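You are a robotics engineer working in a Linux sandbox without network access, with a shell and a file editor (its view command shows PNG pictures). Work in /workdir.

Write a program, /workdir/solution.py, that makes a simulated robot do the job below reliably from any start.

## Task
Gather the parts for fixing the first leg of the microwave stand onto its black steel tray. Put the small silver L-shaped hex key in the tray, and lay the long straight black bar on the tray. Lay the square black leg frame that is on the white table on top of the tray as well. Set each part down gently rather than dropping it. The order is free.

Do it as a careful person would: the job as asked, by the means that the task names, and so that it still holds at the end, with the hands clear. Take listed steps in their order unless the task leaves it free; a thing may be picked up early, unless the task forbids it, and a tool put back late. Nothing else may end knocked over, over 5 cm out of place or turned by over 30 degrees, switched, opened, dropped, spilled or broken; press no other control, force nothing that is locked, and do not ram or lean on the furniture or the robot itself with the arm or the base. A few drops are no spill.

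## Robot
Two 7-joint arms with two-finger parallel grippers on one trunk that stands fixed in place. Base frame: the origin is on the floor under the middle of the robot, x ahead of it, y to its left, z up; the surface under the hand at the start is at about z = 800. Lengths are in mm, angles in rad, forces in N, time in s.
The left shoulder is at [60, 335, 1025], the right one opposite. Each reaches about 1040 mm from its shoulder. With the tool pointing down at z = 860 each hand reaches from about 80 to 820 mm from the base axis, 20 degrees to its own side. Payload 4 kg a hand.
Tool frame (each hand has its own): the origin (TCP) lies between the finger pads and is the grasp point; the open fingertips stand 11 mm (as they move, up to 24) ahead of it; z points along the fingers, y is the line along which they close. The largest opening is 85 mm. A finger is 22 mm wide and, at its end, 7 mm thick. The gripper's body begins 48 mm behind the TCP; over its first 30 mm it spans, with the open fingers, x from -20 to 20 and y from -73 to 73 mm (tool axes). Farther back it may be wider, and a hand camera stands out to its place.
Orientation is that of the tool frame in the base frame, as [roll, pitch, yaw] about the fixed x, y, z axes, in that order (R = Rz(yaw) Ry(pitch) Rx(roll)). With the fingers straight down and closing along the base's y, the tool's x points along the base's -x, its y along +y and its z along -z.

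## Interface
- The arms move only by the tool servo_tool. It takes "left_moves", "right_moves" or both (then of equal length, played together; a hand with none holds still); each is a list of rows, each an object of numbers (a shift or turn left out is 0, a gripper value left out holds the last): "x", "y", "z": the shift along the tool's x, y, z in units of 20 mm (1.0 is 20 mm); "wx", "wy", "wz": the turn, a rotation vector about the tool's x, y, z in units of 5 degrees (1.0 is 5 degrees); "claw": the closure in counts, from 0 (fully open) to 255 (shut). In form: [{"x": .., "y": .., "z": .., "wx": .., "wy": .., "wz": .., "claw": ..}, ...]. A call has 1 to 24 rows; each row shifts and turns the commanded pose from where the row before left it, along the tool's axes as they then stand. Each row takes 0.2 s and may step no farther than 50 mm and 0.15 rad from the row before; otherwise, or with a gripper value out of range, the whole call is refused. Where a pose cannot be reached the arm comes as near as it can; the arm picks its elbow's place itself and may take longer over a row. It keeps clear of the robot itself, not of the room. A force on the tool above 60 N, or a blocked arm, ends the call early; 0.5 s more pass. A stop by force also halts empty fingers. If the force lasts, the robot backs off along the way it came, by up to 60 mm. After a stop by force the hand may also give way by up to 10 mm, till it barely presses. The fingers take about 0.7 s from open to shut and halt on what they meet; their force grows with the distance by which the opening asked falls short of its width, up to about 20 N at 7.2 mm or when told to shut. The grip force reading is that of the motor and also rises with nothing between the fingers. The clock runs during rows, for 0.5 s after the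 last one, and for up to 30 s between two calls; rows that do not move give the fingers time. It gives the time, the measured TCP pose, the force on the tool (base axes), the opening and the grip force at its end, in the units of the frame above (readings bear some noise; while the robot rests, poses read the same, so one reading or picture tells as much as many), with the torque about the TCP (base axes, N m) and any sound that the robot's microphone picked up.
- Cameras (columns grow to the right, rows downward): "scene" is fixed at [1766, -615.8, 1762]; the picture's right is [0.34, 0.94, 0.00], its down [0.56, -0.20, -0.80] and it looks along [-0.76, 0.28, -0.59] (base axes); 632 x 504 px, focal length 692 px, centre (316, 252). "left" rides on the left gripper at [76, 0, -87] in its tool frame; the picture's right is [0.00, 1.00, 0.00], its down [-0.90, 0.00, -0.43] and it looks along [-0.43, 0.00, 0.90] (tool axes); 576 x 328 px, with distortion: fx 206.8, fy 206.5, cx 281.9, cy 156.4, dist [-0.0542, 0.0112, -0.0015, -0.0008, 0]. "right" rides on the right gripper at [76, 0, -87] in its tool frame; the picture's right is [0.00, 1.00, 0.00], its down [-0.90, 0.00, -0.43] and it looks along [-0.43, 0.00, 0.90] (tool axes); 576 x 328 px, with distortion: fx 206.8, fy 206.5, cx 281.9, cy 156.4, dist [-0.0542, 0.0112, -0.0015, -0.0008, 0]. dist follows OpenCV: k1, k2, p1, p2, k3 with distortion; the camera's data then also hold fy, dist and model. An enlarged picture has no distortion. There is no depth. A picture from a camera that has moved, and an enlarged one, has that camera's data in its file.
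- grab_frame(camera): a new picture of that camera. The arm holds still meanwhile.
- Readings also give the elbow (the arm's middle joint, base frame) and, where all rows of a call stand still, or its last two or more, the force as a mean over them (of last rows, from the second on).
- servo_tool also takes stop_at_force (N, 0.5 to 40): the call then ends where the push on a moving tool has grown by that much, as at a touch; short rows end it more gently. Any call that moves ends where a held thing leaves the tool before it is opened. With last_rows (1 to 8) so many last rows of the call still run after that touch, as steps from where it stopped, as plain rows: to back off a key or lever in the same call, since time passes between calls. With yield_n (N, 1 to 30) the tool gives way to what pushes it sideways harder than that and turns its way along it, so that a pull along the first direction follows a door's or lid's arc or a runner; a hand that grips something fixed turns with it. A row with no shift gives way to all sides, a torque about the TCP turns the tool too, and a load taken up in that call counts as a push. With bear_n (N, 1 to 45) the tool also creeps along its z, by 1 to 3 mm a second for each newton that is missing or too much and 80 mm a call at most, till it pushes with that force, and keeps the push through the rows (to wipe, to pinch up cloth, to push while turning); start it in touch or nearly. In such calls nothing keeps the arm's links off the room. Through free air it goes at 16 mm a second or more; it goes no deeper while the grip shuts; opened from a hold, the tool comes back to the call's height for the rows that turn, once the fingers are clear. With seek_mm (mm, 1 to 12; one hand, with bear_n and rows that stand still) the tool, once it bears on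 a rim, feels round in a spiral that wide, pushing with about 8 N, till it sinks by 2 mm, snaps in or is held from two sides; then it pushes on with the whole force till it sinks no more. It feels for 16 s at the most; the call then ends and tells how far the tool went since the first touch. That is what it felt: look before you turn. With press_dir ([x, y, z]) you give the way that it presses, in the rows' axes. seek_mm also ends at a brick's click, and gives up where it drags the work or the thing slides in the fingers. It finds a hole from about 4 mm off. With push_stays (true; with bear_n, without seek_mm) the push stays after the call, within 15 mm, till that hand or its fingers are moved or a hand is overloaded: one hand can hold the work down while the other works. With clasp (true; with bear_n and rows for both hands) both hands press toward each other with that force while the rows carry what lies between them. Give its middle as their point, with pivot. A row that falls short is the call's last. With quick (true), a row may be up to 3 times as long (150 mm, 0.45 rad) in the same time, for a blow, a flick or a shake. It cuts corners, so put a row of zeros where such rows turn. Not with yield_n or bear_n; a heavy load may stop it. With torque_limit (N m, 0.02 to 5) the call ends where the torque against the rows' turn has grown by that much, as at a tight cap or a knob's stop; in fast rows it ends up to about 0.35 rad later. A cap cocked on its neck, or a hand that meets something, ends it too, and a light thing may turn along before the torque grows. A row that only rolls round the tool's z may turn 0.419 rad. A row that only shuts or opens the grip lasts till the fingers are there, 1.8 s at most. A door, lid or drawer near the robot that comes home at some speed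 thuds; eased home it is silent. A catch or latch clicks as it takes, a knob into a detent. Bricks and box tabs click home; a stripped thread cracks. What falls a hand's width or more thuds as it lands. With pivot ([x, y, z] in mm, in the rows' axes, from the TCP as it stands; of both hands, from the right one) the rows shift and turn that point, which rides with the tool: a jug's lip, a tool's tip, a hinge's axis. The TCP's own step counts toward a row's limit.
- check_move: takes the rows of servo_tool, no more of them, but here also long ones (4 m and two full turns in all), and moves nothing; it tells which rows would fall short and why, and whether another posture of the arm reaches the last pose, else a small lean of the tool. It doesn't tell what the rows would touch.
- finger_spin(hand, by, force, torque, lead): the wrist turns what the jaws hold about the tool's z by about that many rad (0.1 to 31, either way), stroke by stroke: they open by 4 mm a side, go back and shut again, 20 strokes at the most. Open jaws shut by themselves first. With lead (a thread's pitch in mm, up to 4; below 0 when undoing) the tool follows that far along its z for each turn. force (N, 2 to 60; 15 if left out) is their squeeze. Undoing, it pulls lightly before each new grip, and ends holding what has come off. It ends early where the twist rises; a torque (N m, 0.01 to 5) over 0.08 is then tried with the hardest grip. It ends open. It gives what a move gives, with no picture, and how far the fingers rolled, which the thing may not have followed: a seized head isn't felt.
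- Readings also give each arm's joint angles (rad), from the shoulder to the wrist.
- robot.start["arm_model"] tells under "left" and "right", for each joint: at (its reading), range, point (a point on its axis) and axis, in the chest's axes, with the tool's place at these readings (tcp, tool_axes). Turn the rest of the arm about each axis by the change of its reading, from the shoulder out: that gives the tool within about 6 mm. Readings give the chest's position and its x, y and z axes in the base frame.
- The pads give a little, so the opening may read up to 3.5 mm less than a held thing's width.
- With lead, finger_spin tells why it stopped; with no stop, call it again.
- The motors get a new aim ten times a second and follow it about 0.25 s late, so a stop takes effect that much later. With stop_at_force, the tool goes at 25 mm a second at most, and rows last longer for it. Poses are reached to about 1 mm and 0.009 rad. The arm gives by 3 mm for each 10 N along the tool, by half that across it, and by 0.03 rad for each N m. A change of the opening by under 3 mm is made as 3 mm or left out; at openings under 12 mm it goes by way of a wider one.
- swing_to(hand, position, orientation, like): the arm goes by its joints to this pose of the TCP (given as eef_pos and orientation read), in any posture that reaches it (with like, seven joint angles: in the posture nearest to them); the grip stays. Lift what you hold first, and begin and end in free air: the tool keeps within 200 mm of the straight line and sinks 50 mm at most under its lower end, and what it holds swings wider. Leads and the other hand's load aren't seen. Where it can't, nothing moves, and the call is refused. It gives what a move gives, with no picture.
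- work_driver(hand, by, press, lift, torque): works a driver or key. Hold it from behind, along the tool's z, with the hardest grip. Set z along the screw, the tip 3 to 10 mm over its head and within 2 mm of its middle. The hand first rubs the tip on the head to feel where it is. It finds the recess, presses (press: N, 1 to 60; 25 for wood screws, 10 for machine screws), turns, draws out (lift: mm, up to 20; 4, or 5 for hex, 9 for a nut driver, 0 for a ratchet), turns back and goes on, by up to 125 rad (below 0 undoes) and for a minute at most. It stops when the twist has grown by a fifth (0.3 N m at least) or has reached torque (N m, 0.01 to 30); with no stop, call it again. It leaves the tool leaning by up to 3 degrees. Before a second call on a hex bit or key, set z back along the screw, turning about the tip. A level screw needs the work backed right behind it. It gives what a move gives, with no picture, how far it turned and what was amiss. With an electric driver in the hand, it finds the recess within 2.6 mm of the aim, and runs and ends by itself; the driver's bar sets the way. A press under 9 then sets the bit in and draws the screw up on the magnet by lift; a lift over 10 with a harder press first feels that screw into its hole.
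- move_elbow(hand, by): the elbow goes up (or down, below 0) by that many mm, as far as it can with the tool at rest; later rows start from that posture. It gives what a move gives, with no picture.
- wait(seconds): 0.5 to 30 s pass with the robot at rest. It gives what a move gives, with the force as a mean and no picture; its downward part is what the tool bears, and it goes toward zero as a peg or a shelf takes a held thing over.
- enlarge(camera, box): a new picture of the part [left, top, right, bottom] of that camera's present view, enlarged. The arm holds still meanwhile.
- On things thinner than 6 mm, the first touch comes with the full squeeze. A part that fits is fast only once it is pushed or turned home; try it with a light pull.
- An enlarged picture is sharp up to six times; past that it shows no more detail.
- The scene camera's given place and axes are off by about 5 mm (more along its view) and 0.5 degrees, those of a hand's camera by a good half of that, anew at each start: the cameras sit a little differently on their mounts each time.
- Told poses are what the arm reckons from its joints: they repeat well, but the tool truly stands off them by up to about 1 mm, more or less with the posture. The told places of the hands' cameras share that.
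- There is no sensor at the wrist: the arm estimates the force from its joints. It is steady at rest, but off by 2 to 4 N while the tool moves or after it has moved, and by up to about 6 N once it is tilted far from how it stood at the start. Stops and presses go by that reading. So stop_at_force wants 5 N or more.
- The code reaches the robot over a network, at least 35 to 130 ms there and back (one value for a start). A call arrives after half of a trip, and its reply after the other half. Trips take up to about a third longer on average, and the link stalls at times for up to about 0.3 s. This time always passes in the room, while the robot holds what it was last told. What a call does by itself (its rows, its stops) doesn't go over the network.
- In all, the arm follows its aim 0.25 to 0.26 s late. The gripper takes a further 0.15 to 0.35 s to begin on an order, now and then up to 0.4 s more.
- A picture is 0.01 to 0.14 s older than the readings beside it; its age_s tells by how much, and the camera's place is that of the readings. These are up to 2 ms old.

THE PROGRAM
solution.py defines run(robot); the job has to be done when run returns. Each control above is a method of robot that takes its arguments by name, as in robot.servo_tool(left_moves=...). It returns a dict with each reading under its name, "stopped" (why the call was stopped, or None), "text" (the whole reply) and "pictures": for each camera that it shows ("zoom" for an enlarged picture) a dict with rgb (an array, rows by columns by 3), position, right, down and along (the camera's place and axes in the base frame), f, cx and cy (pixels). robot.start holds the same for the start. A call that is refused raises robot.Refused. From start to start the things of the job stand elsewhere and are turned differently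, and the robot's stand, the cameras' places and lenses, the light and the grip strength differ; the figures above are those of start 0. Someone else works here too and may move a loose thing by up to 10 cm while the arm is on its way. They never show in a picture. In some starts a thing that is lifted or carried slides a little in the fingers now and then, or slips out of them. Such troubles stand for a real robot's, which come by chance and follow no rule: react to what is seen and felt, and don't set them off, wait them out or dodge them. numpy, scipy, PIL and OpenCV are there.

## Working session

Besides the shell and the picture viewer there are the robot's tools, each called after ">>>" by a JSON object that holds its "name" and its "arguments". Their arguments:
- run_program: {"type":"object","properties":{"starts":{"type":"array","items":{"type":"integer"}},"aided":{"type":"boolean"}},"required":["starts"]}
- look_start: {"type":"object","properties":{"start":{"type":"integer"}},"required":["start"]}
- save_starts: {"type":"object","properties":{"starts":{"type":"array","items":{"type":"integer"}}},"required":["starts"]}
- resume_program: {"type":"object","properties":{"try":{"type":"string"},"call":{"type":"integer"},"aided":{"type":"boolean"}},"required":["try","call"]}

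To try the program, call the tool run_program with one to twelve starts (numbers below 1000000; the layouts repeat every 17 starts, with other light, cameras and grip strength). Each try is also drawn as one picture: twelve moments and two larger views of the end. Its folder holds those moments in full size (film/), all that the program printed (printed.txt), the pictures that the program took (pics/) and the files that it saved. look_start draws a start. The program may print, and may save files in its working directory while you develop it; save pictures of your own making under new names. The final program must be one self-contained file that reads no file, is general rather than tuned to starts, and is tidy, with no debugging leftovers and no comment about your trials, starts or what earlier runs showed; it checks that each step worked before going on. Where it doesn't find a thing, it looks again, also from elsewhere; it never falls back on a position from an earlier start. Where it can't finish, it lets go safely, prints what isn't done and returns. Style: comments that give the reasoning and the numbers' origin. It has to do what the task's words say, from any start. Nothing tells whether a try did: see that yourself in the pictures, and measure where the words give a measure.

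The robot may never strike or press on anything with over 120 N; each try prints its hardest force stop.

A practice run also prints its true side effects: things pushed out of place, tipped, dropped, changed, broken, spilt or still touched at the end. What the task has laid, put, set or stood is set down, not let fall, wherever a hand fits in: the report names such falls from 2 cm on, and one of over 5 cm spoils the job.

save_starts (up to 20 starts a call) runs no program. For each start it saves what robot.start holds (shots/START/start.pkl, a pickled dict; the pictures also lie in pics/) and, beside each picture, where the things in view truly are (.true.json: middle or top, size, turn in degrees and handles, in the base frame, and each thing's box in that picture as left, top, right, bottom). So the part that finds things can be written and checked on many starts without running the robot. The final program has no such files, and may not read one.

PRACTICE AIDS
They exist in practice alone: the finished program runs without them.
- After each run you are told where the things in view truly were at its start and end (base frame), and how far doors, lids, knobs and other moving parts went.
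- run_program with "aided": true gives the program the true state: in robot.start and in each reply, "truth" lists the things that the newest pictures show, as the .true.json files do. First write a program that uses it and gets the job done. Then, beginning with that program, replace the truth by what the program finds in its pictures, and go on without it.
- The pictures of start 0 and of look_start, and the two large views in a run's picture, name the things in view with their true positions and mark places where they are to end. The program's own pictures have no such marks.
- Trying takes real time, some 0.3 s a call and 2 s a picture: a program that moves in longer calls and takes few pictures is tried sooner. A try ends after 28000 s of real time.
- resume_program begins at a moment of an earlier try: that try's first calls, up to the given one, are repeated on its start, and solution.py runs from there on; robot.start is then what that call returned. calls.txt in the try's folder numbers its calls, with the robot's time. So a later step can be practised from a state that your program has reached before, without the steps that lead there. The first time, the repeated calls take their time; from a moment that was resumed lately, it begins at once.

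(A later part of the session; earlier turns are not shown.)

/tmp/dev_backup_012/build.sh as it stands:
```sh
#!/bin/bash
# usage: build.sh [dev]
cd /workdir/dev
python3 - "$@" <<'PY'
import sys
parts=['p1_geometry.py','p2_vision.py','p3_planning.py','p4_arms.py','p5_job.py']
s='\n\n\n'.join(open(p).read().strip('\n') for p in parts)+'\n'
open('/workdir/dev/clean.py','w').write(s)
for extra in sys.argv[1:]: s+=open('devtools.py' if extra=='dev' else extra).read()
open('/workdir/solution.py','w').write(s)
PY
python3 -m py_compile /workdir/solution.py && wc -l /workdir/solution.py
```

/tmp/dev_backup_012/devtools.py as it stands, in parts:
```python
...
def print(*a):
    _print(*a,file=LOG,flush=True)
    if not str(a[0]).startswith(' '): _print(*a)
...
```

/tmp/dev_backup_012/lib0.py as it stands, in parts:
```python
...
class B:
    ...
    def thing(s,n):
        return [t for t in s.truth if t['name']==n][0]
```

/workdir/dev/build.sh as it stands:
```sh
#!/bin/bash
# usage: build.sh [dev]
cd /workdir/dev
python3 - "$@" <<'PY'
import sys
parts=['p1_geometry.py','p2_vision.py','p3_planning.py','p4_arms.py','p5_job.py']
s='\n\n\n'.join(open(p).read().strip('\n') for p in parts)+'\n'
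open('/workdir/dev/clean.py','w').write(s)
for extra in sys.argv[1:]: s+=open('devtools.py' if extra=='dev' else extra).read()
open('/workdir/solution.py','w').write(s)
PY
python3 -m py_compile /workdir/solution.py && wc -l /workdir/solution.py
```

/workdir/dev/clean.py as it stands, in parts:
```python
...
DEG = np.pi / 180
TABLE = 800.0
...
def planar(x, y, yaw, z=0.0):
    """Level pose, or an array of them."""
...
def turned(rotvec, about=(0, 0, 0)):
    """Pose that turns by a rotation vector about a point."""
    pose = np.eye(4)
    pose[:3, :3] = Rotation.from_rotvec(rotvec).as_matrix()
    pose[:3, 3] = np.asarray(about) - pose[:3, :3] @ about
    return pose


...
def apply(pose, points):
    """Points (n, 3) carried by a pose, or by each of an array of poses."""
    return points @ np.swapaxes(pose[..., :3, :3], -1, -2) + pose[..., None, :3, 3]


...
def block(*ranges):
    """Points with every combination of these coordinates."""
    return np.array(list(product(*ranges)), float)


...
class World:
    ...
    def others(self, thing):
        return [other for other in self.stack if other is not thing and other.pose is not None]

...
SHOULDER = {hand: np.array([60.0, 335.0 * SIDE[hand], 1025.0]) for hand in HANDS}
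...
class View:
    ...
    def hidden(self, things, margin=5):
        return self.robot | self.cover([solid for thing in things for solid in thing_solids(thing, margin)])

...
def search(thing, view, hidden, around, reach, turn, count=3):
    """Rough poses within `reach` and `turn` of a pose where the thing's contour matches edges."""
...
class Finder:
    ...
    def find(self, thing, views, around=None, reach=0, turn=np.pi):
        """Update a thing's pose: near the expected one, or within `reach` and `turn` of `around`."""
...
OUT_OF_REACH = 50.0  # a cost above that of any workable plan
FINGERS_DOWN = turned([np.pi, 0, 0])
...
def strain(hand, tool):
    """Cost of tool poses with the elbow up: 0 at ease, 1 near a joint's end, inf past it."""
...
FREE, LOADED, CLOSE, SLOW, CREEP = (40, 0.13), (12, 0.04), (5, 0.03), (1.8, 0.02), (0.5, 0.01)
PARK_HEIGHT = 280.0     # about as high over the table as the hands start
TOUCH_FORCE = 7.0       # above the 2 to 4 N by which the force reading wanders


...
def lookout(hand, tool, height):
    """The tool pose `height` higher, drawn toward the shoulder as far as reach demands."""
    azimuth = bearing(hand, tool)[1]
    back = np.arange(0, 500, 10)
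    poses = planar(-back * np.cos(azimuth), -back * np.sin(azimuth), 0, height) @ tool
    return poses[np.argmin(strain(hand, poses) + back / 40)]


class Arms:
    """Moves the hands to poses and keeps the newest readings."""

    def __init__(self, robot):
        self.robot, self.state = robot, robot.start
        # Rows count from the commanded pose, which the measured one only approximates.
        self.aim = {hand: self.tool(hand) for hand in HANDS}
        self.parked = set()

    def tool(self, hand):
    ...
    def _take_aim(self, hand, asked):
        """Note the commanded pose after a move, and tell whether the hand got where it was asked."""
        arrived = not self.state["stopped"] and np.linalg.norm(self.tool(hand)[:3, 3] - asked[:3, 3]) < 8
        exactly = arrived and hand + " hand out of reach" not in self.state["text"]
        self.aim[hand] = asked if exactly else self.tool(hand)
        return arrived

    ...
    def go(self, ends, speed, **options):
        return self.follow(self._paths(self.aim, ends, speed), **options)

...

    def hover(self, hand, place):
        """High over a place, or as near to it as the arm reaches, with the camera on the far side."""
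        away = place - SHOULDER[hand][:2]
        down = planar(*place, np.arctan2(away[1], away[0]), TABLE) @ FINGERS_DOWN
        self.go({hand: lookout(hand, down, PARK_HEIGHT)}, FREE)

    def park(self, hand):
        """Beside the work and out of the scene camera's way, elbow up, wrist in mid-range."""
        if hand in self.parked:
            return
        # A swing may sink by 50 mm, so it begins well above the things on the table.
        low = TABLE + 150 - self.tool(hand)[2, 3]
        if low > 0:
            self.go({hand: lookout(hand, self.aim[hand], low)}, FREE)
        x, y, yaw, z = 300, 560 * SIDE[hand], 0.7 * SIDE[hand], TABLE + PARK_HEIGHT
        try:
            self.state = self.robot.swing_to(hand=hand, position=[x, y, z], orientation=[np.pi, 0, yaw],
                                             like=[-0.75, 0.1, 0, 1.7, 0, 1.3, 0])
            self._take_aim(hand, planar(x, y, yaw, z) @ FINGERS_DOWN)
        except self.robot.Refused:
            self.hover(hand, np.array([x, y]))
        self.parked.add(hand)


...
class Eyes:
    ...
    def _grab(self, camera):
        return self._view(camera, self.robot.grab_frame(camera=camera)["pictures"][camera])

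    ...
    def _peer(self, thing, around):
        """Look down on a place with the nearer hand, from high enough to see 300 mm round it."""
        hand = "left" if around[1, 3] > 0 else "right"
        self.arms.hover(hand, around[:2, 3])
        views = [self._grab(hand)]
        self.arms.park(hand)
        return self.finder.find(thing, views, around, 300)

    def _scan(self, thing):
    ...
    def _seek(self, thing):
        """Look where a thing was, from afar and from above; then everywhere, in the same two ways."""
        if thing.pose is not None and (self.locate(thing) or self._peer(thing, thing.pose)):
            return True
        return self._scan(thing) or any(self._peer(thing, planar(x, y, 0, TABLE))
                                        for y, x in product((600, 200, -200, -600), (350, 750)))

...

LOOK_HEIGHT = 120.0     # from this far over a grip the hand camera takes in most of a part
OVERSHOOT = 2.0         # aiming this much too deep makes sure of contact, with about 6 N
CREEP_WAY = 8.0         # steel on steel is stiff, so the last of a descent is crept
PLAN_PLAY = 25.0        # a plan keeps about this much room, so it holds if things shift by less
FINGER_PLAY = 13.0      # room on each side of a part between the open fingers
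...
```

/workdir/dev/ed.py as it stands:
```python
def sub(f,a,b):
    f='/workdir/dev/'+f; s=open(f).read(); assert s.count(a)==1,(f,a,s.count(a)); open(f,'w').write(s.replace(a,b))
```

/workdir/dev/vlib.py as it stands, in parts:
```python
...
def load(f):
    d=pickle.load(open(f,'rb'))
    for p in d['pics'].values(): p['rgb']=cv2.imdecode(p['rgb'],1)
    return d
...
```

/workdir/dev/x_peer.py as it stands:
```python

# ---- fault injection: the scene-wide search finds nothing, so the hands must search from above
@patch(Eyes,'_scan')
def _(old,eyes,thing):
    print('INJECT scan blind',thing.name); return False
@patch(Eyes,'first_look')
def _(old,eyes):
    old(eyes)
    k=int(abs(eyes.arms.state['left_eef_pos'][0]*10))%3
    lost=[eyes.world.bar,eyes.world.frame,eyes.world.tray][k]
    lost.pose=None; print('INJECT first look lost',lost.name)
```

View /workdir/pics/a.png

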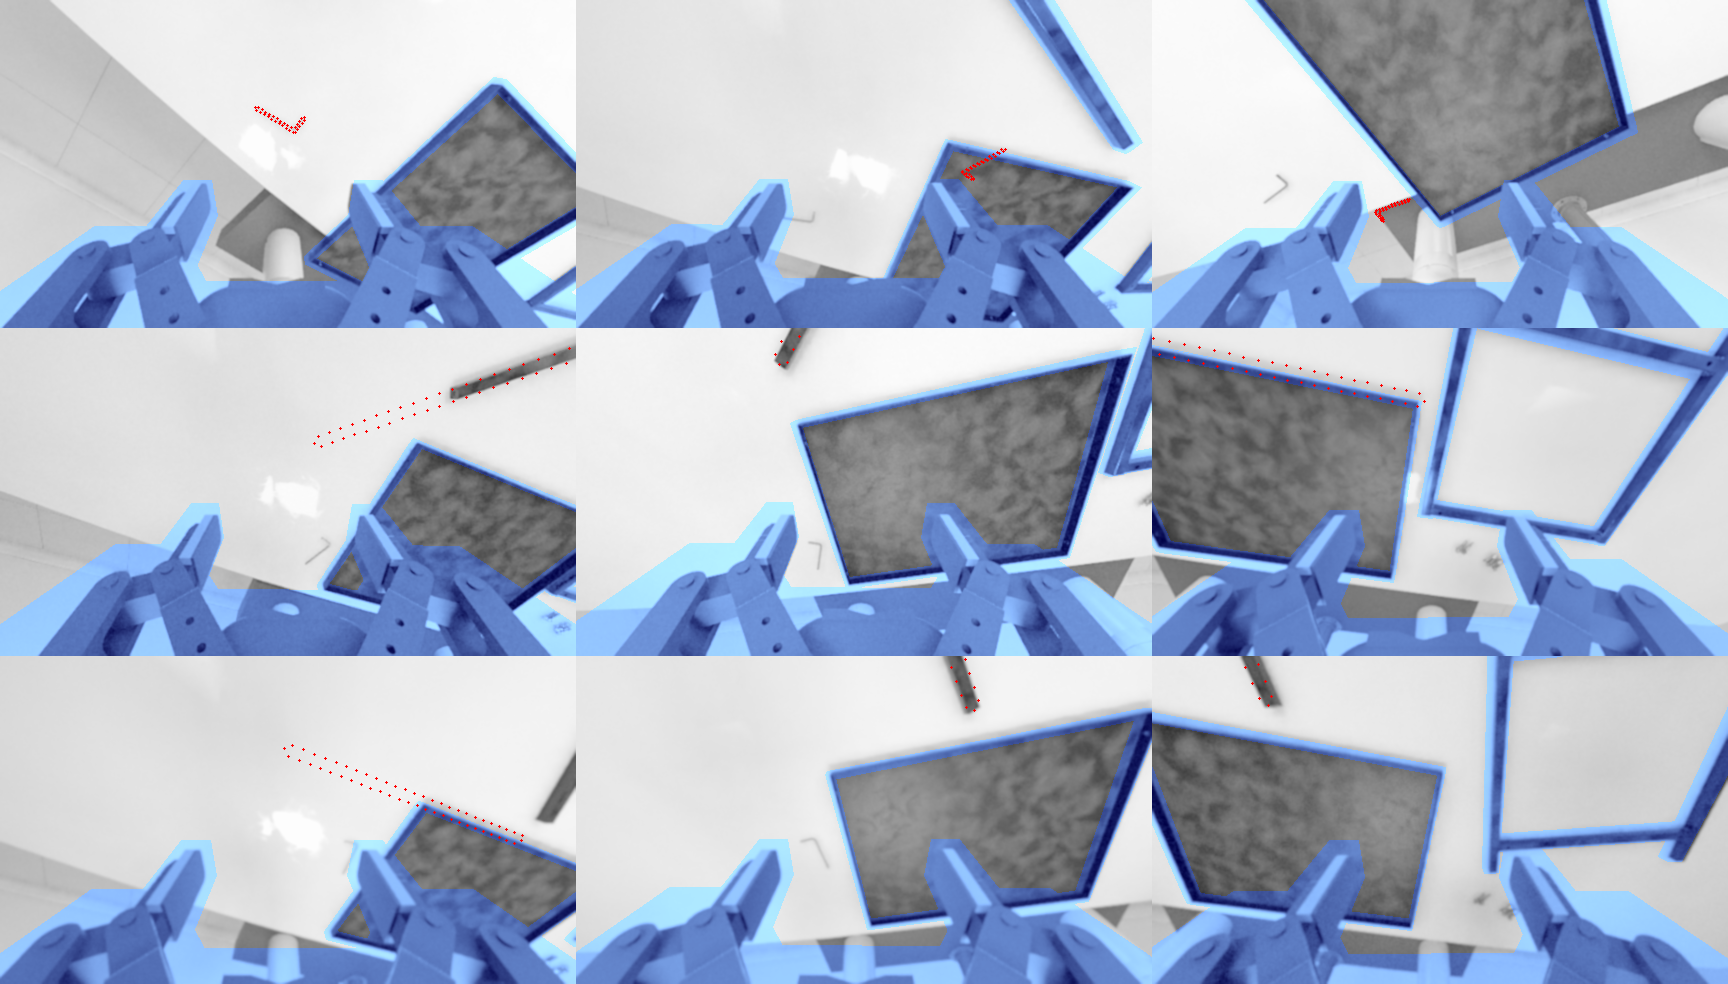

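```bash
cd /workdir/dev && rm -rf /tmp/dev_backup_021 && cp -r /workdir/dev /tmp/dev_backup_021 && python3 - <<'PY'
from ed import sub
sub('p4_arms.py','''class Arms:
''','''def viewpoint(hand, place, distance):
    """An easy tool pose from which the camera faces a place: steeply, and from about that far."""
    away = place - SHOULDER[hand][:2]
    outward = planar(*place, np.arctan2(away[1], away[0]), TABLE)
    options = block(np.arange(0, 70, 5) * DEG, np.arange(0, 500, 20))
    poses = np.array([outward @ turned([0, -tilt, 0]) @ FINGERS_DOWN for tilt, _ in options])
    in_sight = CAMERA_PLACE + np.outer(distance + options[:, 1], CAMERA_AXIS)
    poses[:, :3, 3:] -= poses[:, :3, :3] @ in_sight[..., None]
    costs = np.minimum(strain(hand, poses), OUT_OF_REACH) + options @ [0.5, 1 / 100]
    return poses[np.argmin(np.where(poses[:, 2, 3] < TABLE + LOOK_HEIGHT, np.inf, costs))]


class Arms:
''')
sub('p4_arms.py','''    def hover(self, hand, place):
        """High over a place, or as near to it as the arm reaches, with the camera on the far side."""
        away = place - SHOULDER[hand][:2]
        down = planar(*place, np.arctan2(away[1], away[0]), TABLE) @ FINGERS_DOWN
        self.go({hand: lookout(hand, down, PARK_HEIGHT)}, FREE)

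''','')
sub('p4_arms.py','''        try:
            self.state = self.robot.swing_to(hand=hand, position=[x, y, z], orientation=[np.pi, 0, yaw],
                                             like=[-0.75, 0.1, 0, 1.7, 0, 1.3, 0])
            self._take_aim(hand, planar(x, y, yaw, z) @ FINGERS_DOWN)
        except self.robot.Refused:
            self.hover(hand, np.array([x, y]))
''','''        pose = planar(x, y, yaw, z) @ FINGERS_DOWN
        try:
            self.state = self.robot.swing_to(hand=hand, position=[x, y, z], orientation=[np.pi, 0, yaw],
                                             like=[-0.75, 0.1, 0, 1.7, 0, 1.3, 0])
            self._take_aim(hand, pose)
        except self.robot.Refused:
            self.go({hand: pose}, FREE)
''')
sub('p4_arms.py','''TOUCH_FORCE = 7.0       # above the 2 to 4 N by which the force reading wanders
''','''LOOK_HEIGHT = 120.0     # from this far over a grip the hand camera takes in most of a part
TOUCH_FORCE = 7.0       # above the 2 to 4 N by which the force reading wanders
CAMERA_PLACE, CAMERA_AXIS = (76, 0, -87), (-0.43, 0, 0.90)      # a hand's camera in its tool frame
''')
sub('p5_job.py','''LOOK_HEIGHT = 120.0     # from this far over a grip the hand camera takes in most of a part
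''','')
sub('p5_job.py','''        """Look down on a place with the nearer hand, from high enough to see 300 mm round it."""
        hand = "left" if around[1, 3] > 0 else "right"
        self.arms.hover(hand, around[:2, 3])
        views = [self._grab(hand)]
        self.arms.park(hand)
        return self.finder.find(thing, views, around, 300)
''','''        """With the nearer hand, look 300 mm round a place, then closer at the likeliest spot."""
        hand = "left" if around[1, 3] > 0 else "right"
        self.arms.go({hand: viewpoint(hand, around[:2, 3], 400)}, FREE)
        views = [self._grab(hand)]
        for spot in search(thing, views[0], views[0].hidden(self.world.others(thing)), around, 300, np.pi, 1):
            self.arms.go({hand: viewpoint(hand, spot[:2, 3], 1.5 * thing.radius)}, FREE)
            views.append(self._grab(hand))
        self.arms.park(hand)
        return self.finder.find(thing, views, around, 300)
''')
sub('p5_job.py','(350, 750)','(400, 800)')
PY
./build.sh dev x_peer.py; python3 - <<'PY'
exec(open('/workdir/dev/clean.py').read())
np.set_printoptions(precision=2,suppress=True)
for hand,pl in (('left',(400,600)),('left',(800,600)),('left',(400,200)),('left',(800,200)),('left',(1000,-100)),('left',(150,300)),('left',(100,-100)),('left',(1100,900)),('right',(250,-330))):
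    for d in (400,75):
        p=viewpoint(hand,np.array(pl,float),d); cam=apply(p,np.array([CAMERA_PLACE],float))[0]; ax=p[:3,:3]@CAMERA_AXIS
        print(hand,pl,d,p[:3,3].round(),'tilt %.0f'%np.degrees(np.arccos(-p[2,2])),'strain %.2f'%strain(hand,p),'hits',(cam+ax*(TABLE-cam[2])/ax[2]).round(), 'dist %.0f'%((TABLE-cam[2])/ax[2]))
PY
```

```text
1300 /workdir/solution.py
left (400, 600) 400 [ 476.  659. 1073.] tilt 0 strain 0.00 hits [400. 600. 800.] dist 400
left (400, 600) 75 [420. 615. 924.] tilt 0 strain 0.00 hits [400. 600. 800.] dist 235
left (800, 600) 400 [ 750.  582. 1084.] tilt 30 strain 0.00 hits [800. 600. 800.] dist 400
left (800, 600) 75 [782. 594. 926.] tilt 20 strain 0.01 hits [800. 600. 800.] dist 235
left (400, 200) 400 [ 489.  165. 1073.] tilt 0 strain 0.00 hits [400. 200. 800.] dist 400
left (400, 200) 75 [423. 191. 924.] tilt 0 strain 0.00 hits [400. 200. 800.] dist 235
left (800, 200) 400 [ 772.  205. 1088.] tilt 25 strain 0.00 hits [800. 200. 800.] dist 400
left (800, 200) 75 [781. 203. 926.] tilt 20 strain 0.00 hits [800. 200. 800.] dist 235
left (1000, -100) 400 [ 866.  -38. 1049.] tilt 50 strain 0.01 hits [1000. -100.  800.] dist 400
left (1000, -100) 75 [913. -60. 936.] tilt 50 strain 0.40 hits [1000. -100.  800.] dist 275
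left (150, 300) 400 [ 239.  265. 1073.] tilt 0 strain 0.39 hits [150. 300. 800.] dist 400
left (150, 300) 75 [ 237.  266. 1068.] tilt 0 strain 0.44 hits [150. 300. 800.] dist 395
left (100, -100) 400 [ 109. -196. 1073.] tilt 0 strain 0.00 hits [ 100. -100.  800.] dist 400
left (100, -100) 75 [ 102. -125.  924.] tilt 0 strain 0.00 hits [ 100. -100.  800.] dist 235
left (1100, 900) 400 [ 918.  801. 1002.] tilt 65 strain 0.76 hits [1100.  900.  800.] dist 400
left (1100, 900) 75 [932. 809. 983.] tilt 65 strain 0.80 hits [1100.  900.  800.] dist 375
right (250, -330) 400 [ 346. -327. 1073.] tilt 0 strain 0.00 hits [ 250. -330.  800.] dist 400
right (250, -330) 75 [ 275. -329.  924.] tilt 0 strain 0.06 hits [ 250. -330.  800.] dist 235
```

```bash
cd /workdir/dev && python3 - <<'PY'
from ed import sub
sub('p4_arms.py','''    away = place - SHOULDER[hand][:2]
    outward =''','''    place = np.array([max(place[0], 250), place[1]])    # the hand stays clear of the trunk
    away = place - SHOULDER[hand][:2]
    outward =''')
PY
./build.sh dev x_peer.py
```

```text
1301 /workdir/solution.py
```

>>> {"name": "run_program", "arguments": {"starts": [2,9,12,0], "aided": true}}

```text
start 2: the program ran to its end; ended at 460 s after 189 calls; force stops 0; side effects: none; picture: runs/023_start2/film.png
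truly, at the start (base frame, mm): hex key middle [336.0, 591.0, 802.0], turned -80.0 degrees; steel tray middle [392.0, 131.0, 811.0], turned -172.0 degrees; brace bar middle [819.0, 293.0, 809.0], turned 70.0 degrees; leg frame middle [664.0, -421.0, 809.0], turned 24.0 degrees; screw middle [365.0, -281.0, 805.0], turned -116.0 degrees; screw middle [363.0, -297.0, 805.0], turned -116.0 degrees; screw middle [345.0, -354.0, 805.0], turned 56.0 degrees; screw middle [337.0, -363.0, 805.0], turned -121.0 degrees; screw middle [331.0, -373.0, 805.0], turned 59.0 degrees; screw middle [325.0, -383.0, 805.0], turned -123.0 degrees
truly, at the end (base frame, mm): hex key middle [390.0, 237.0, 804.0], turned -97.0 degrees; steel tray middle [392.0, 131.0, 811.0], turned -172.0 degrees; brace bar middle [389.0, 130.0, 811.0], turned 43.0 degrees; leg frame middle [380.0, 108.0, 831.0], turned -19.0 degrees; screw middle [325.0, -383.0, 805.0], turned -123.0 degrees; screw middle [331.0, -373.0, 805.0], turned 59.0 degrees; screw middle [337.0, -363.0, 805.0], turned -121.0 degrees; screw middle [345.0, -354.0, 805.0], turned 56.0 degrees; screw middle [363.0, -297.0, 805.0], turned -116.0 degrees; screw middle [365.0, -281.0, 805.0], turned -116.0 degrees
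INJECT first look lost leg frame
INJECT scan blind leg frame
NOTSEEN 7 leg frame
NOTSEEN 8 leg frame
NOTSEEN 9 leg frame
NOTSEEN 10 leg frame
INJECT scan blind hex key
The hex key lies on the tray.
The bar lies on the tray.
The leg frame lies on the tray.

start 9: the program ran to its end; ended at 373 s after 164 calls; force stops 0; side effects: none; picture: runs/023_start9/film.png
truly, at the start (base frame, mm): hex key middle [387.0, 384.0, 802.0], turned -21.0 degrees; steel tray middle [494.0, 65.0, 811.0], turned 90.0 degrees; brace bar middle [947.0, 128.0, 809.0], turned 131.0 degrees; leg frame middle [690.0, -426.0, 809.0], turned 90.0 degrees; screw middle [415.0, -331.0, 805.0], turned -116.0 degrees; screw middle [413.0, -347.0, 805.0], turned -116.0 degrees; screw middle [395.0, -404.0, 805.0], turned 56.0 degrees; screw middle [387.0, -413.0, 805.0], turned -121.0 degrees; screw middle [381.0, -423.0, 805.0], turned 59.0 degrees; screw middle [375.0, -433.0, 805.0], turned -123.0 degrees
truly, at the end (base frame, mm): hex key middle [386.0, 78.0, 804.0], turned -15.0 degrees; steel tray middle [494.0, 65.0, 811.0], turned 90.0 degrees; brace bar middle [491.0, 63.0, 811.0], turned 125.0 degrees; leg frame middle [490.0, 65.0, 831.0], turned 32.0 degrees; screw middle [375.0, -433.0, 805.0], turned -123.0 degrees; screw middle [381.0, -423.0, 805.0], turned 59.0 degrees; screw middle [387.0, -413.0, 805.0], turned -121.0 degrees; screw middle [395.0, -404.0, 805.0], turned 56.0 degrees; screw middle [413.0, -347.0, 805.0], turned -116.0 degrees; screw middle [415.0, -331.0, 805.0], turned -116.0 degrees
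INJECT first look lost bar
INJECT scan blind bar
NOTSEEN 8 bar
INJECT scan blind hex key
TAKEFAIL bar 184.2
The hex key lies on the tray.
The bar lies on the tray.
The leg frame lies on the tray.

start 12: the program ran to its end; ended at 433 s after 184 calls; force stops 0; side effects: none; picture: runs/023_start12/film.png
truly, at the start (base frame, mm): hex key middle [474.0, 347.0, 802.0], turned 6.0 degrees; steel tray middle [444.0, 15.0, 811.0], turned 90.0 degrees; brace bar middle [931.0, 127.0, 809.0], turned -159.0 degrees; leg frame middle [695.0, -517.0, 809.0], turned -75.0 degrees; screw middle [365.0, -381.0, 805.0], turned -116.0 degrees; screw middle [363.0, -397.0, 805.0], turned -116.0 degrees; screw middle [345.0, -454.0, 805.0], turned 56.0 degrees; screw middle [337.0, -462.0, 805.0], turned -121.0 degrees; screw middle [331.0, -473.0, 805.0], turned 59.0 degrees; screw middle [325.0, -482.0, 805.0], turned -123.0 degrees
truly, at the end (base frame, mm): hex key middle [327.0, 27.0, 804.0], turned 1.0 degrees; steel tray middle [444.0, 15.0, 811.0], turned 90.0 degrees; brace bar middle [441.0, 14.0, 811.0], turned -125.0 degrees; leg frame middle [418.0, 2.0, 831.0], turned -63.0 degrees; screw middle [325.0, -482.0, 805.0], turned -123.0 degrees; screw middle [331.0, -473.0, 805.0], turned 59.0 degrees; screw middle [337.0, -462.0, 805.0], turned -121.0 degrees; screw middle [345.0, -454.0, 805.0], turned 56.0 degrees; screw middle [363.0, -397.0, 805.0], turned -116.0 degrees; screw middle [365.0, -381.0, 805.0], turned -116.0 degrees
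truly, parts that move: spray bottle trigger turns from 0 (shut) to 20 (open) degrees: -0 at the start, -0 to -0 on the way, -0 at the end
INJECT first look lost bar
INJECT scan blind bar
NOTSEEN 8 bar
NOTSEEN 9 bar
NOTSEEN 10 bar
INJECT scan blind hex key
The hex key lies on the tray.
The bar lies on the tray.
The leg frame lies on the tray.

start 0: the program ran to its end; ended at 425 s after 157 calls; force stops 0; side effects: none; picture: runs/023_start0/film.png
truly, at the start (base frame, mm): hex key middle [534.0, 479.0, 802.0], turned -80.0 degrees; steel tray middle [387.0, 72.0, 811.0], turned 95.0 degrees; brace bar middle [802.0, -25.0, 809.0], turned 70.0 degrees; leg frame middle [679.0, -521.0, 809.0], turned -11.0 degrees; screw middle [365.0, -331.0, 805.0], turned -116.0 degrees; screw middle [363.0, -347.0, 805.0], turned -116.0 degrees; screw middle [345.0, -404.0, 805.0], turned 56.0 degrees; screw middle [337.0, -412.0, 805.0], turned -121.0 degrees; screw middle [331.0, -423.0, 805.0], turned 59.0 degrees; screw middle [325.0, -432.0, 805.0], turned -123.0 degrees
truly, at the end (base frame, mm): hex key middle [286.0, 66.0, 804.0], turned -84.0 degrees; steel tray middle [387.0, 72.0, 811.0], turned 95.0 degrees; brace bar middle [385.0, 70.0, 811.0], turned 131.0 degrees; leg frame middle [384.0, 77.0, 831.0], turned -7.0 degrees; screw middle [325.0, -432.0, 805.0], turned -123.0 degrees; screw middle [331.0, -423.0, 805.0], turned 59.0 degrees; screw middle [337.0, -412.0, 805.0], turned -121.0 degrees; screw middle [345.0, -404.0, 805.0], turned 56.0 degrees; screw middle [363.0, -347.0, 805.0], turned -116.0 degrees; screw middle [365.0, -331.0, 805.0], turned -116.0 degrees
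INJECT first look lost leg frame
INJECT scan blind leg frame
NOTSEEN 7 leg frame
NOTSEEN 8 leg frame
NOTSEEN 9 leg frame
NOTSEEN 10 leg frame
INJECT scan blind hex key
The hex key lies on the tray.
The bar lies on the tray.
The leg frame lies on the tray.
```

```bash
cd /workdir/dev && grep -n "PLAN leg frame" /workdir/runs/022_start0/log.txt; tail -32 /workdir/runs/022_start0/log.txt | cut -c1-210; ls /workdir/runs/023_start12/pics | head -60; grep -l "spray" -r /workdir/shots/*/pics/*.true.json | head
```

```text
79: PLAN leg frame draw [ 489.1 -370.3  811. ] yaw 168.6 tilt 3.3 r at [190. -44.] tilt 0 lean 0 open 45.0
102: PLAN leg frame carry [380.4  71.8 822. ] yaw 173.5 tilt 0.0 l at [  26. -135.] tilt 9 lean 0; r at [-22. 188.] tilt -3 lean 0 open 45.0
    303.1 r 8 [477.7, -559.5, 840.0] F [-0.1, -0.1, -0.4] T [0.0, 0.12, 0.23] gap 44.7 0.1 q [-0.6  0.7 -0.1  1.6  0.1  0.9  0.2] {'stop_at_force': 10}
  see 40 leg frame slr 130 [ 490.4 -370.7  811. ] yaw 168.7 tilt 3.3 asp 0 shift 1 sup 0.62 0.44/0.72 0.07/0.09 0.07/0.09 3.0s
    308.8 l 9 [492.6, -235.2, 842.3] F [-1.5, 0.2, 1.6] T [0.04, -0.08, 0.01] gap 44.7 0.0 q [ 0.8  1.1 -0.5  0.7  0.6  1.3 -1. ] 
    308.8 r 9 [477.5, -559.7, 836.9] F [-0.5, -0.5, 0.1] T [0.04, 0.09, 0.17] gap 44.7 0.0 q [-0.6  0.7 -0.1  1.6  0.1  0.9  0.2] 
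    310.8 l 4 [493.0, -234.2, 842.8] F [-0.8, 2.3, 0.9] T [0.15, -0.18, 0.04] gap 18.9 20.2 q [ 0.8  1.1 -0.5  0.7  0.6  1.3 -1. ] 
    310.8 r 4 [477.4, -561.1, 837.0] F [-0.2, -2.5, 0.1] T [-0.23, 0.25, 0.13] gap 18.9 19.4 q [-0.6  0.7 -0.1  1.6  0.1  0.9  0.2] 
    313.0 l 8 [490.5, -233.2, 865.2] F [0.3, 3.0, -3.7] T [0.15, 0.15, -0.2] gap 18.9 19.9 q [ 0.8  1.1 -0.5  0.8  0.6  1.3 -1. ] 
    313.0 r 8 [474.9, -560.3, 862.1] F [-0.7, -3.9, -4.5] T [0.18, 0.1, 0.0] gap 18.9 19.5 q [-0.6  0.6 -0.2  1.7  0.1  0.9  0.2] 
    318.3 l 24 [417.9, 27.5, 866.9] F [-2.3, 2.3, -2.6] T [0.37, -0.19, -0.2] gap 18.9 19.9 q [ 0.4  0.6 -0.6  1.9  0.7  0.7 -1.2] 
    318.3 r 24 [419.2, -299.9, 863.4] F [-0.4, -3.9, -5.4] T [-0.21, -0.1, 0.13] gap 18.9 20.0 q [-0.1  0.4 -0.2  2.1  0.1  0.7 -0.4] 
    322.3 l 17 [368.5, 209.2, 867.3] F [-1.2, 2.8, -2.0] T [0.08, -0.04, 0.12] gap 18.9 20.1 q [-0.1  0.3 -0.6  2.3  0.6  0.5 -0.9] 
    322.3 r 17 [380.5, -118.1, 863.6] F [-0.8, -3.6, -5.2] T [-0.14, -0.23, 0.13] gap 18.9 19.1 q [ 0.4  0.4 -0.2  2.   0.1  0.7 -0.8] 
  see 41 tray slr 130 [381.4  73.  800. ] yaw 95.2 tilt 0.0 asp 0 shift 3 sup 0.82 0.81/0.99 0.07/0.08 0.05/0.06 2.4s
    327.1 l 8 [369.1, 210.0, 857.8] F [-1.2, 2.7, -2.3] T [0.31, 0.03, 0.27] gap 18.9 20.4 q [-0.   0.3 -0.6  2.3  0.6  0.4 -0.9] {'stop_at_force': 7.0}
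    327.1 r 8 [380.6, -117.6, 853.4] F [-0.4, -3.8, -4.0] T [-0.04, 0.07, -0.03] gap 18.9 19.9 q [ 0.4  0.5 -0.2  2.   0.2  0.7 -0.9] {'stop_at_force': 7.0}
    330.9 l 19 [368.9, 209.4, 852.6] F [-2.4, 2.4, 1.0] T [0.18, 0.13, 0.01] gap 18.9 19.7 q [-0.   0.3 -0.5  2.3  0.7  0.4 -1. ] {'stop_at_force': 7.0}
    330.9 r 19 [380.2, -117.7, 849.6] F [-0.9, -3.0, -0.9] T [-0.04, 0.01, 0.15] gap 18.9 20.4 q [ 0.4  0.5 -0.2  2.   0.2  0.7 -0.9] {'stop_at_force': 7.0}
      !! stopped in row 17 (right hand): the force on the tool changed by as much as was asked; the commanded pose now lies on the row's line, as far along as the tool got
    333.7 l 4 [368.9, 209.6, 852.7] F [-1.3, -0.2, 1.4] T [0.05, 0.01, 0.07] gap 44.7 0.1 q [-0.   0.3 -0.5  2.3  0.7  0.4 -1. ] 
    333.7 r 4 [380.7, -117.8, 849.4] F [0.2, -0.3, 0.3] T [0.13, 0.27, -0.03] gap 44.7 0.1 q [ 0.4  0.5 -0.2  2.   0.2  0.7 -0.9] 
    335.3 l 5 [370.2, 208.5, 908.1] F [0.0, 1.0, 0.3] T [-0.28, 0.07, -0.13] gap 44.7 0.0 q [-0.2  0.2 -0.7  2.2  0.4  0.6 -0.7] 
    335.3 r 5 [380.8, -116.7, 904.6] F [-0.1, 0.7, -0.9] T [0.0, 0.15, 0.18] gap 44.7 0.0 q [ 0.4  0.4 -0.3  1.9  0.1  0.9 -0.8] 
    336.3 l 2 [369.3, 208.4, 972.5] F [0.4, -0.4, 1.2] T [0.09, 0.31, -0.04] gap 44.7 0.1 q [-0.3  0.1 -0.8  2.1  0.1  0.8 -0.4] 
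    336.3 r 2 [380.5, -117.1, 970.4] F [-0.9, -0.1, 0.3] T [-0.1, -0.03, 0.08] gap 44.7 0.1 q [ 0.4  0.3 -0.3  1.8  0.1  1.1 -0.8] 
  see 42 leg frame slr 130 [378.5  72.  822. ] yaw 173.4 tilt 0.0 asp 0 shift 2 sup 0.70 0.55/0.79 0.22/0.31 0.19/0.29 2.8s
  see 43 tray s 130 [380.1  72.3 800. ] yaw 95.4 tilt 0.0 asp 0 shift 2 sup 0.79 0.79/0.99 0.7s
  see 44 leg frame s 130 [388.4  71.1 822. ] yaw 173.0 tilt 0.0 asp 0 shift 11 sup 0.65 0.55/0.84 0.8s
  see 45 bar s 130 [380.7  70.2 802. ] yaw -49.3 tilt 0.0 asp 0 shift 0 sup 0.86 0.80/0.94 0.5s
  see 46 hex key s 130 [265.4  66.5 802. ] yaw -85.1 tilt 0.0 asp 0 shift 1 sup 0.95 1.44/1.51 3.3s
The hex key lies on the tray.
The bar lies on the tray.
The leg frame lies on the tray.
000_left.json
000_left.png
000_right.json
000_right.png
000_scene.json
000_scene.png
005_zoom.json
005_zoom.png
006_zoom.json
006_zoom.png
008_left.json
008_left.png
011_left.json
011_left.png
015_left.json
015_left.png
018_left.json
018_left.png
022_left.json
022_left.png
025_left.json
025_left.png
029_left.json
029_left.png
032_left.json
032_left.png
036_left.json
036_left.png
039_left.json
039_left.png
042_scene.json
042_scene.png
046_zoom.json
046_zoom.png
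047_left.json
047_left.png
051_zoom.json
051_zoom.png
052_left.json
052_left.png
060_zoom.json
060_zoom.png
061_left.json
061_left.png
068_zoom.json
068_zoom.png
069_left.json
069_left.png
073_zoom.json
073_zoom.png
074_zoom.json
074_zoom.png
075_zoom.json
075_zoom.png
076_zoom.json
076_zoom.png
077_scene.json
077_scene.png
081_zoom.json
081_zoom.png
```

```bash
cd /workdir/dev && python3 - <<'PY'
import cv2,numpy as np,glob
fs=[f'/workdir/runs/023_start12/pics/{n:03d}_left.png' for n in (8,11,15,18,22,25,29,32,36)]
ims=[cv2.imread(f) for f in fs]
cv2.imwrite('/workdir/pics/b.png',np.vstack([np.hstack(ims[i:i+3]) for i in (0,3,6)]))
PY
```

```text
(no output)
```

View /workdir/pics/b.png

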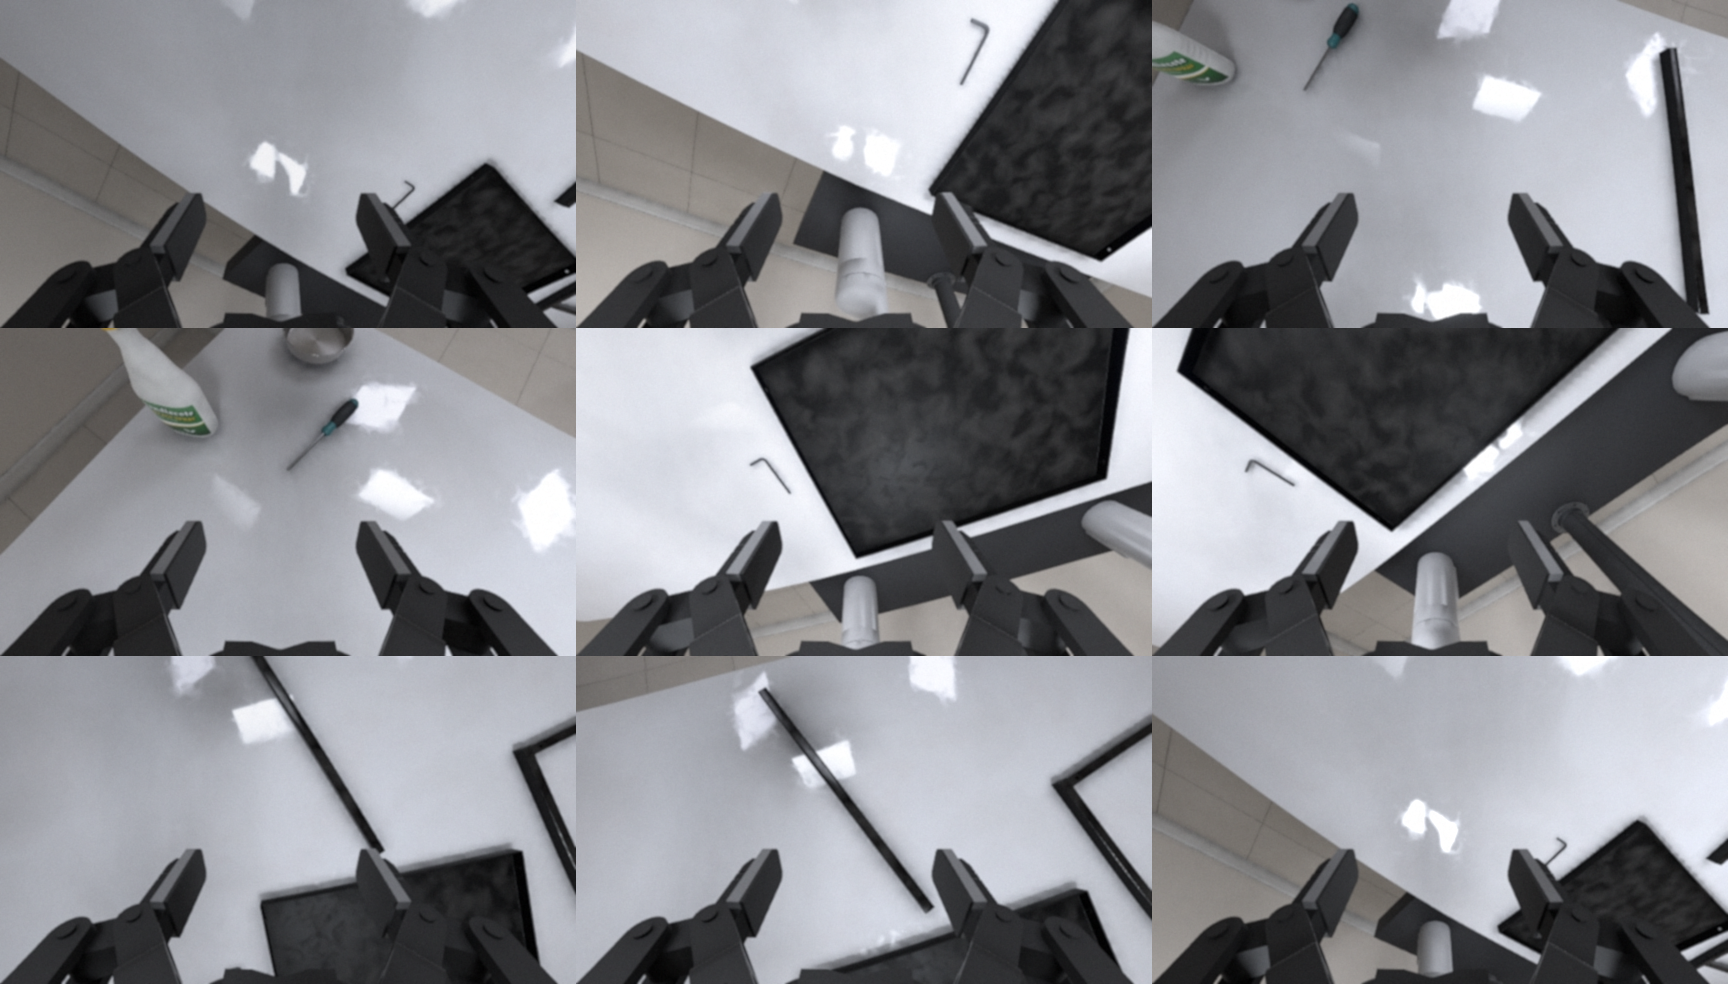

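```bash
cd /workdir/dev && python3 - <<'PY'
import json,numpy as np,cv2
j=json.load(open('/workdir/runs/023_start12/pics/018_left.json')); print(j)
K=np.array([[j['f'],0,j['cx']],[0,j['fy'],j['cy']],[0,0,1]])
for n,(u,v) in dict(bottle=(195,100),tip=(289,141),handle=(355,72),bowl=(318,25)).items():
    x,y=cv2.undistortPoints(np.array([[[u,v]]],float),K,np.array(j['dist']))[0,0]
    r=np.array(j['along'])+x*np.array(j['right'])+y*np.array(j['down']); p=np.array(j['position'])
    q=p+r*(800-p[2])/r[2]; print(n,q.round(),'from shoulder',np.hypot(q[0]-60,q[1]-335).round())
PY
grep -n " l " /workdir/runs/023_start12/log.txt | head -8 | cut -c1-120
python3 - <<'PY'
import cv2,numpy as np,glob,json
ims=[]
for r in ('023_start2','023_start9','023_start0'):
    for f in sorted(glob.glob(f'/workdir/runs/{r}/pics/*_left.png'))[3:5]: ims.append(cv2.imread(f))
for r in ('023_start2','023_start0'):
    for f in sorted(glob.glob(f'/workdir/runs/{r}/pics/*_right.png'))[1:3]: ims.append(cv2.imread(f))
ims=ims[:9]
cv2.imwrite('/workdir/pics/b.png',np.vstack([np.hstack(ims[i:i+3]) for i in (0,3,6)]))
PY
```

```text
{'position': [732.2, 819.0, 1169.7], 'right': [0.5857, -0.8105, 0.0056], 'down': [-0.7831, -0.5677, -0.254], 'along': [0.2089, 0.1444, -0.9672], 'f': 206.8, 'cx': 281.9, 'cy': 156.4, 'fy': 206.5, 'dist': [-0.0542, 0.0112, -0.0015, -0.0008, 0], 'model': 'radial', 'age_s': 0.031}
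bottle [ 805. 1084.  800.] from shoulder 1056.0
tip [844. 881. 800.] from shoulder 956.0
handle [1052.  857.  800.] from shoulder 1121.0
bowl [1111.  989.  800.] from shoulder 1238.0
11:    30.1 l 6 [476.5, 659.4, 1072.6] F [0.0, -1.0, -0.3] T [0.07, 0.01, -0.07] gap 85.1 0.1 q [-0.6  0.5  0.1  1.  -0.
12:    36.1 l 7 [330.6, 460.4, 1057.0] F [1.0, 1.2, -0.1] T [-0.08, 0.07, -0.13] gap 85.1 0.0 q [-0.5 -0.  -0.   1.8 -0.
15:    48.8 l 12 [750.2, 582.3, 1085.0] F [-0.6, -0.7, -0.6] T [0.06, -0.42, -0.1] gap 85.1 0.0 q [-0.4  0.7  0.   0.9 -
16:    54.6 l 6 [730.0, 816.1, 1054.0] F [-0.6, -0.7, -0.5] T [0.18, -0.43, -0.03] gap 85.1 0.1 q [-0.6  0.8  0.1  0.8 -
19:    69.0 l 11 [489.9, 165.2, 1073.3] F [0.8, 0.9, 0.0] T [-0.12, 0.15, -0.14] gap 85.1 0.1 q [ 0.   0.4 -0.6  1.3  0.
20:    74.8 l 5 [312.9, 83.5, 1058.1] F [-0.5, 1.1, 0.2] T [-0.18, -0.13, -0.08] gap 85.1 0.1 q [ 0.1  0.2 -0.7  1.7  0.
23:    89.4 l 15 [772.7, 205.1, 1087.9] F [0.6, 0.7, -1.3] T [-0.07, -0.07, -0.12] gap 85.1 0.0 q [ 0.   0.8 -0.4  0.7  
24:    94.8 l 3 [812.0, 125.7, 1061.6] F [0.1, -0.5, -0.7] T [0.1, -0.18, -0.17] gap 85.1 0.1 q [ 0.1  0.8 -0.4  0.9  0.
```

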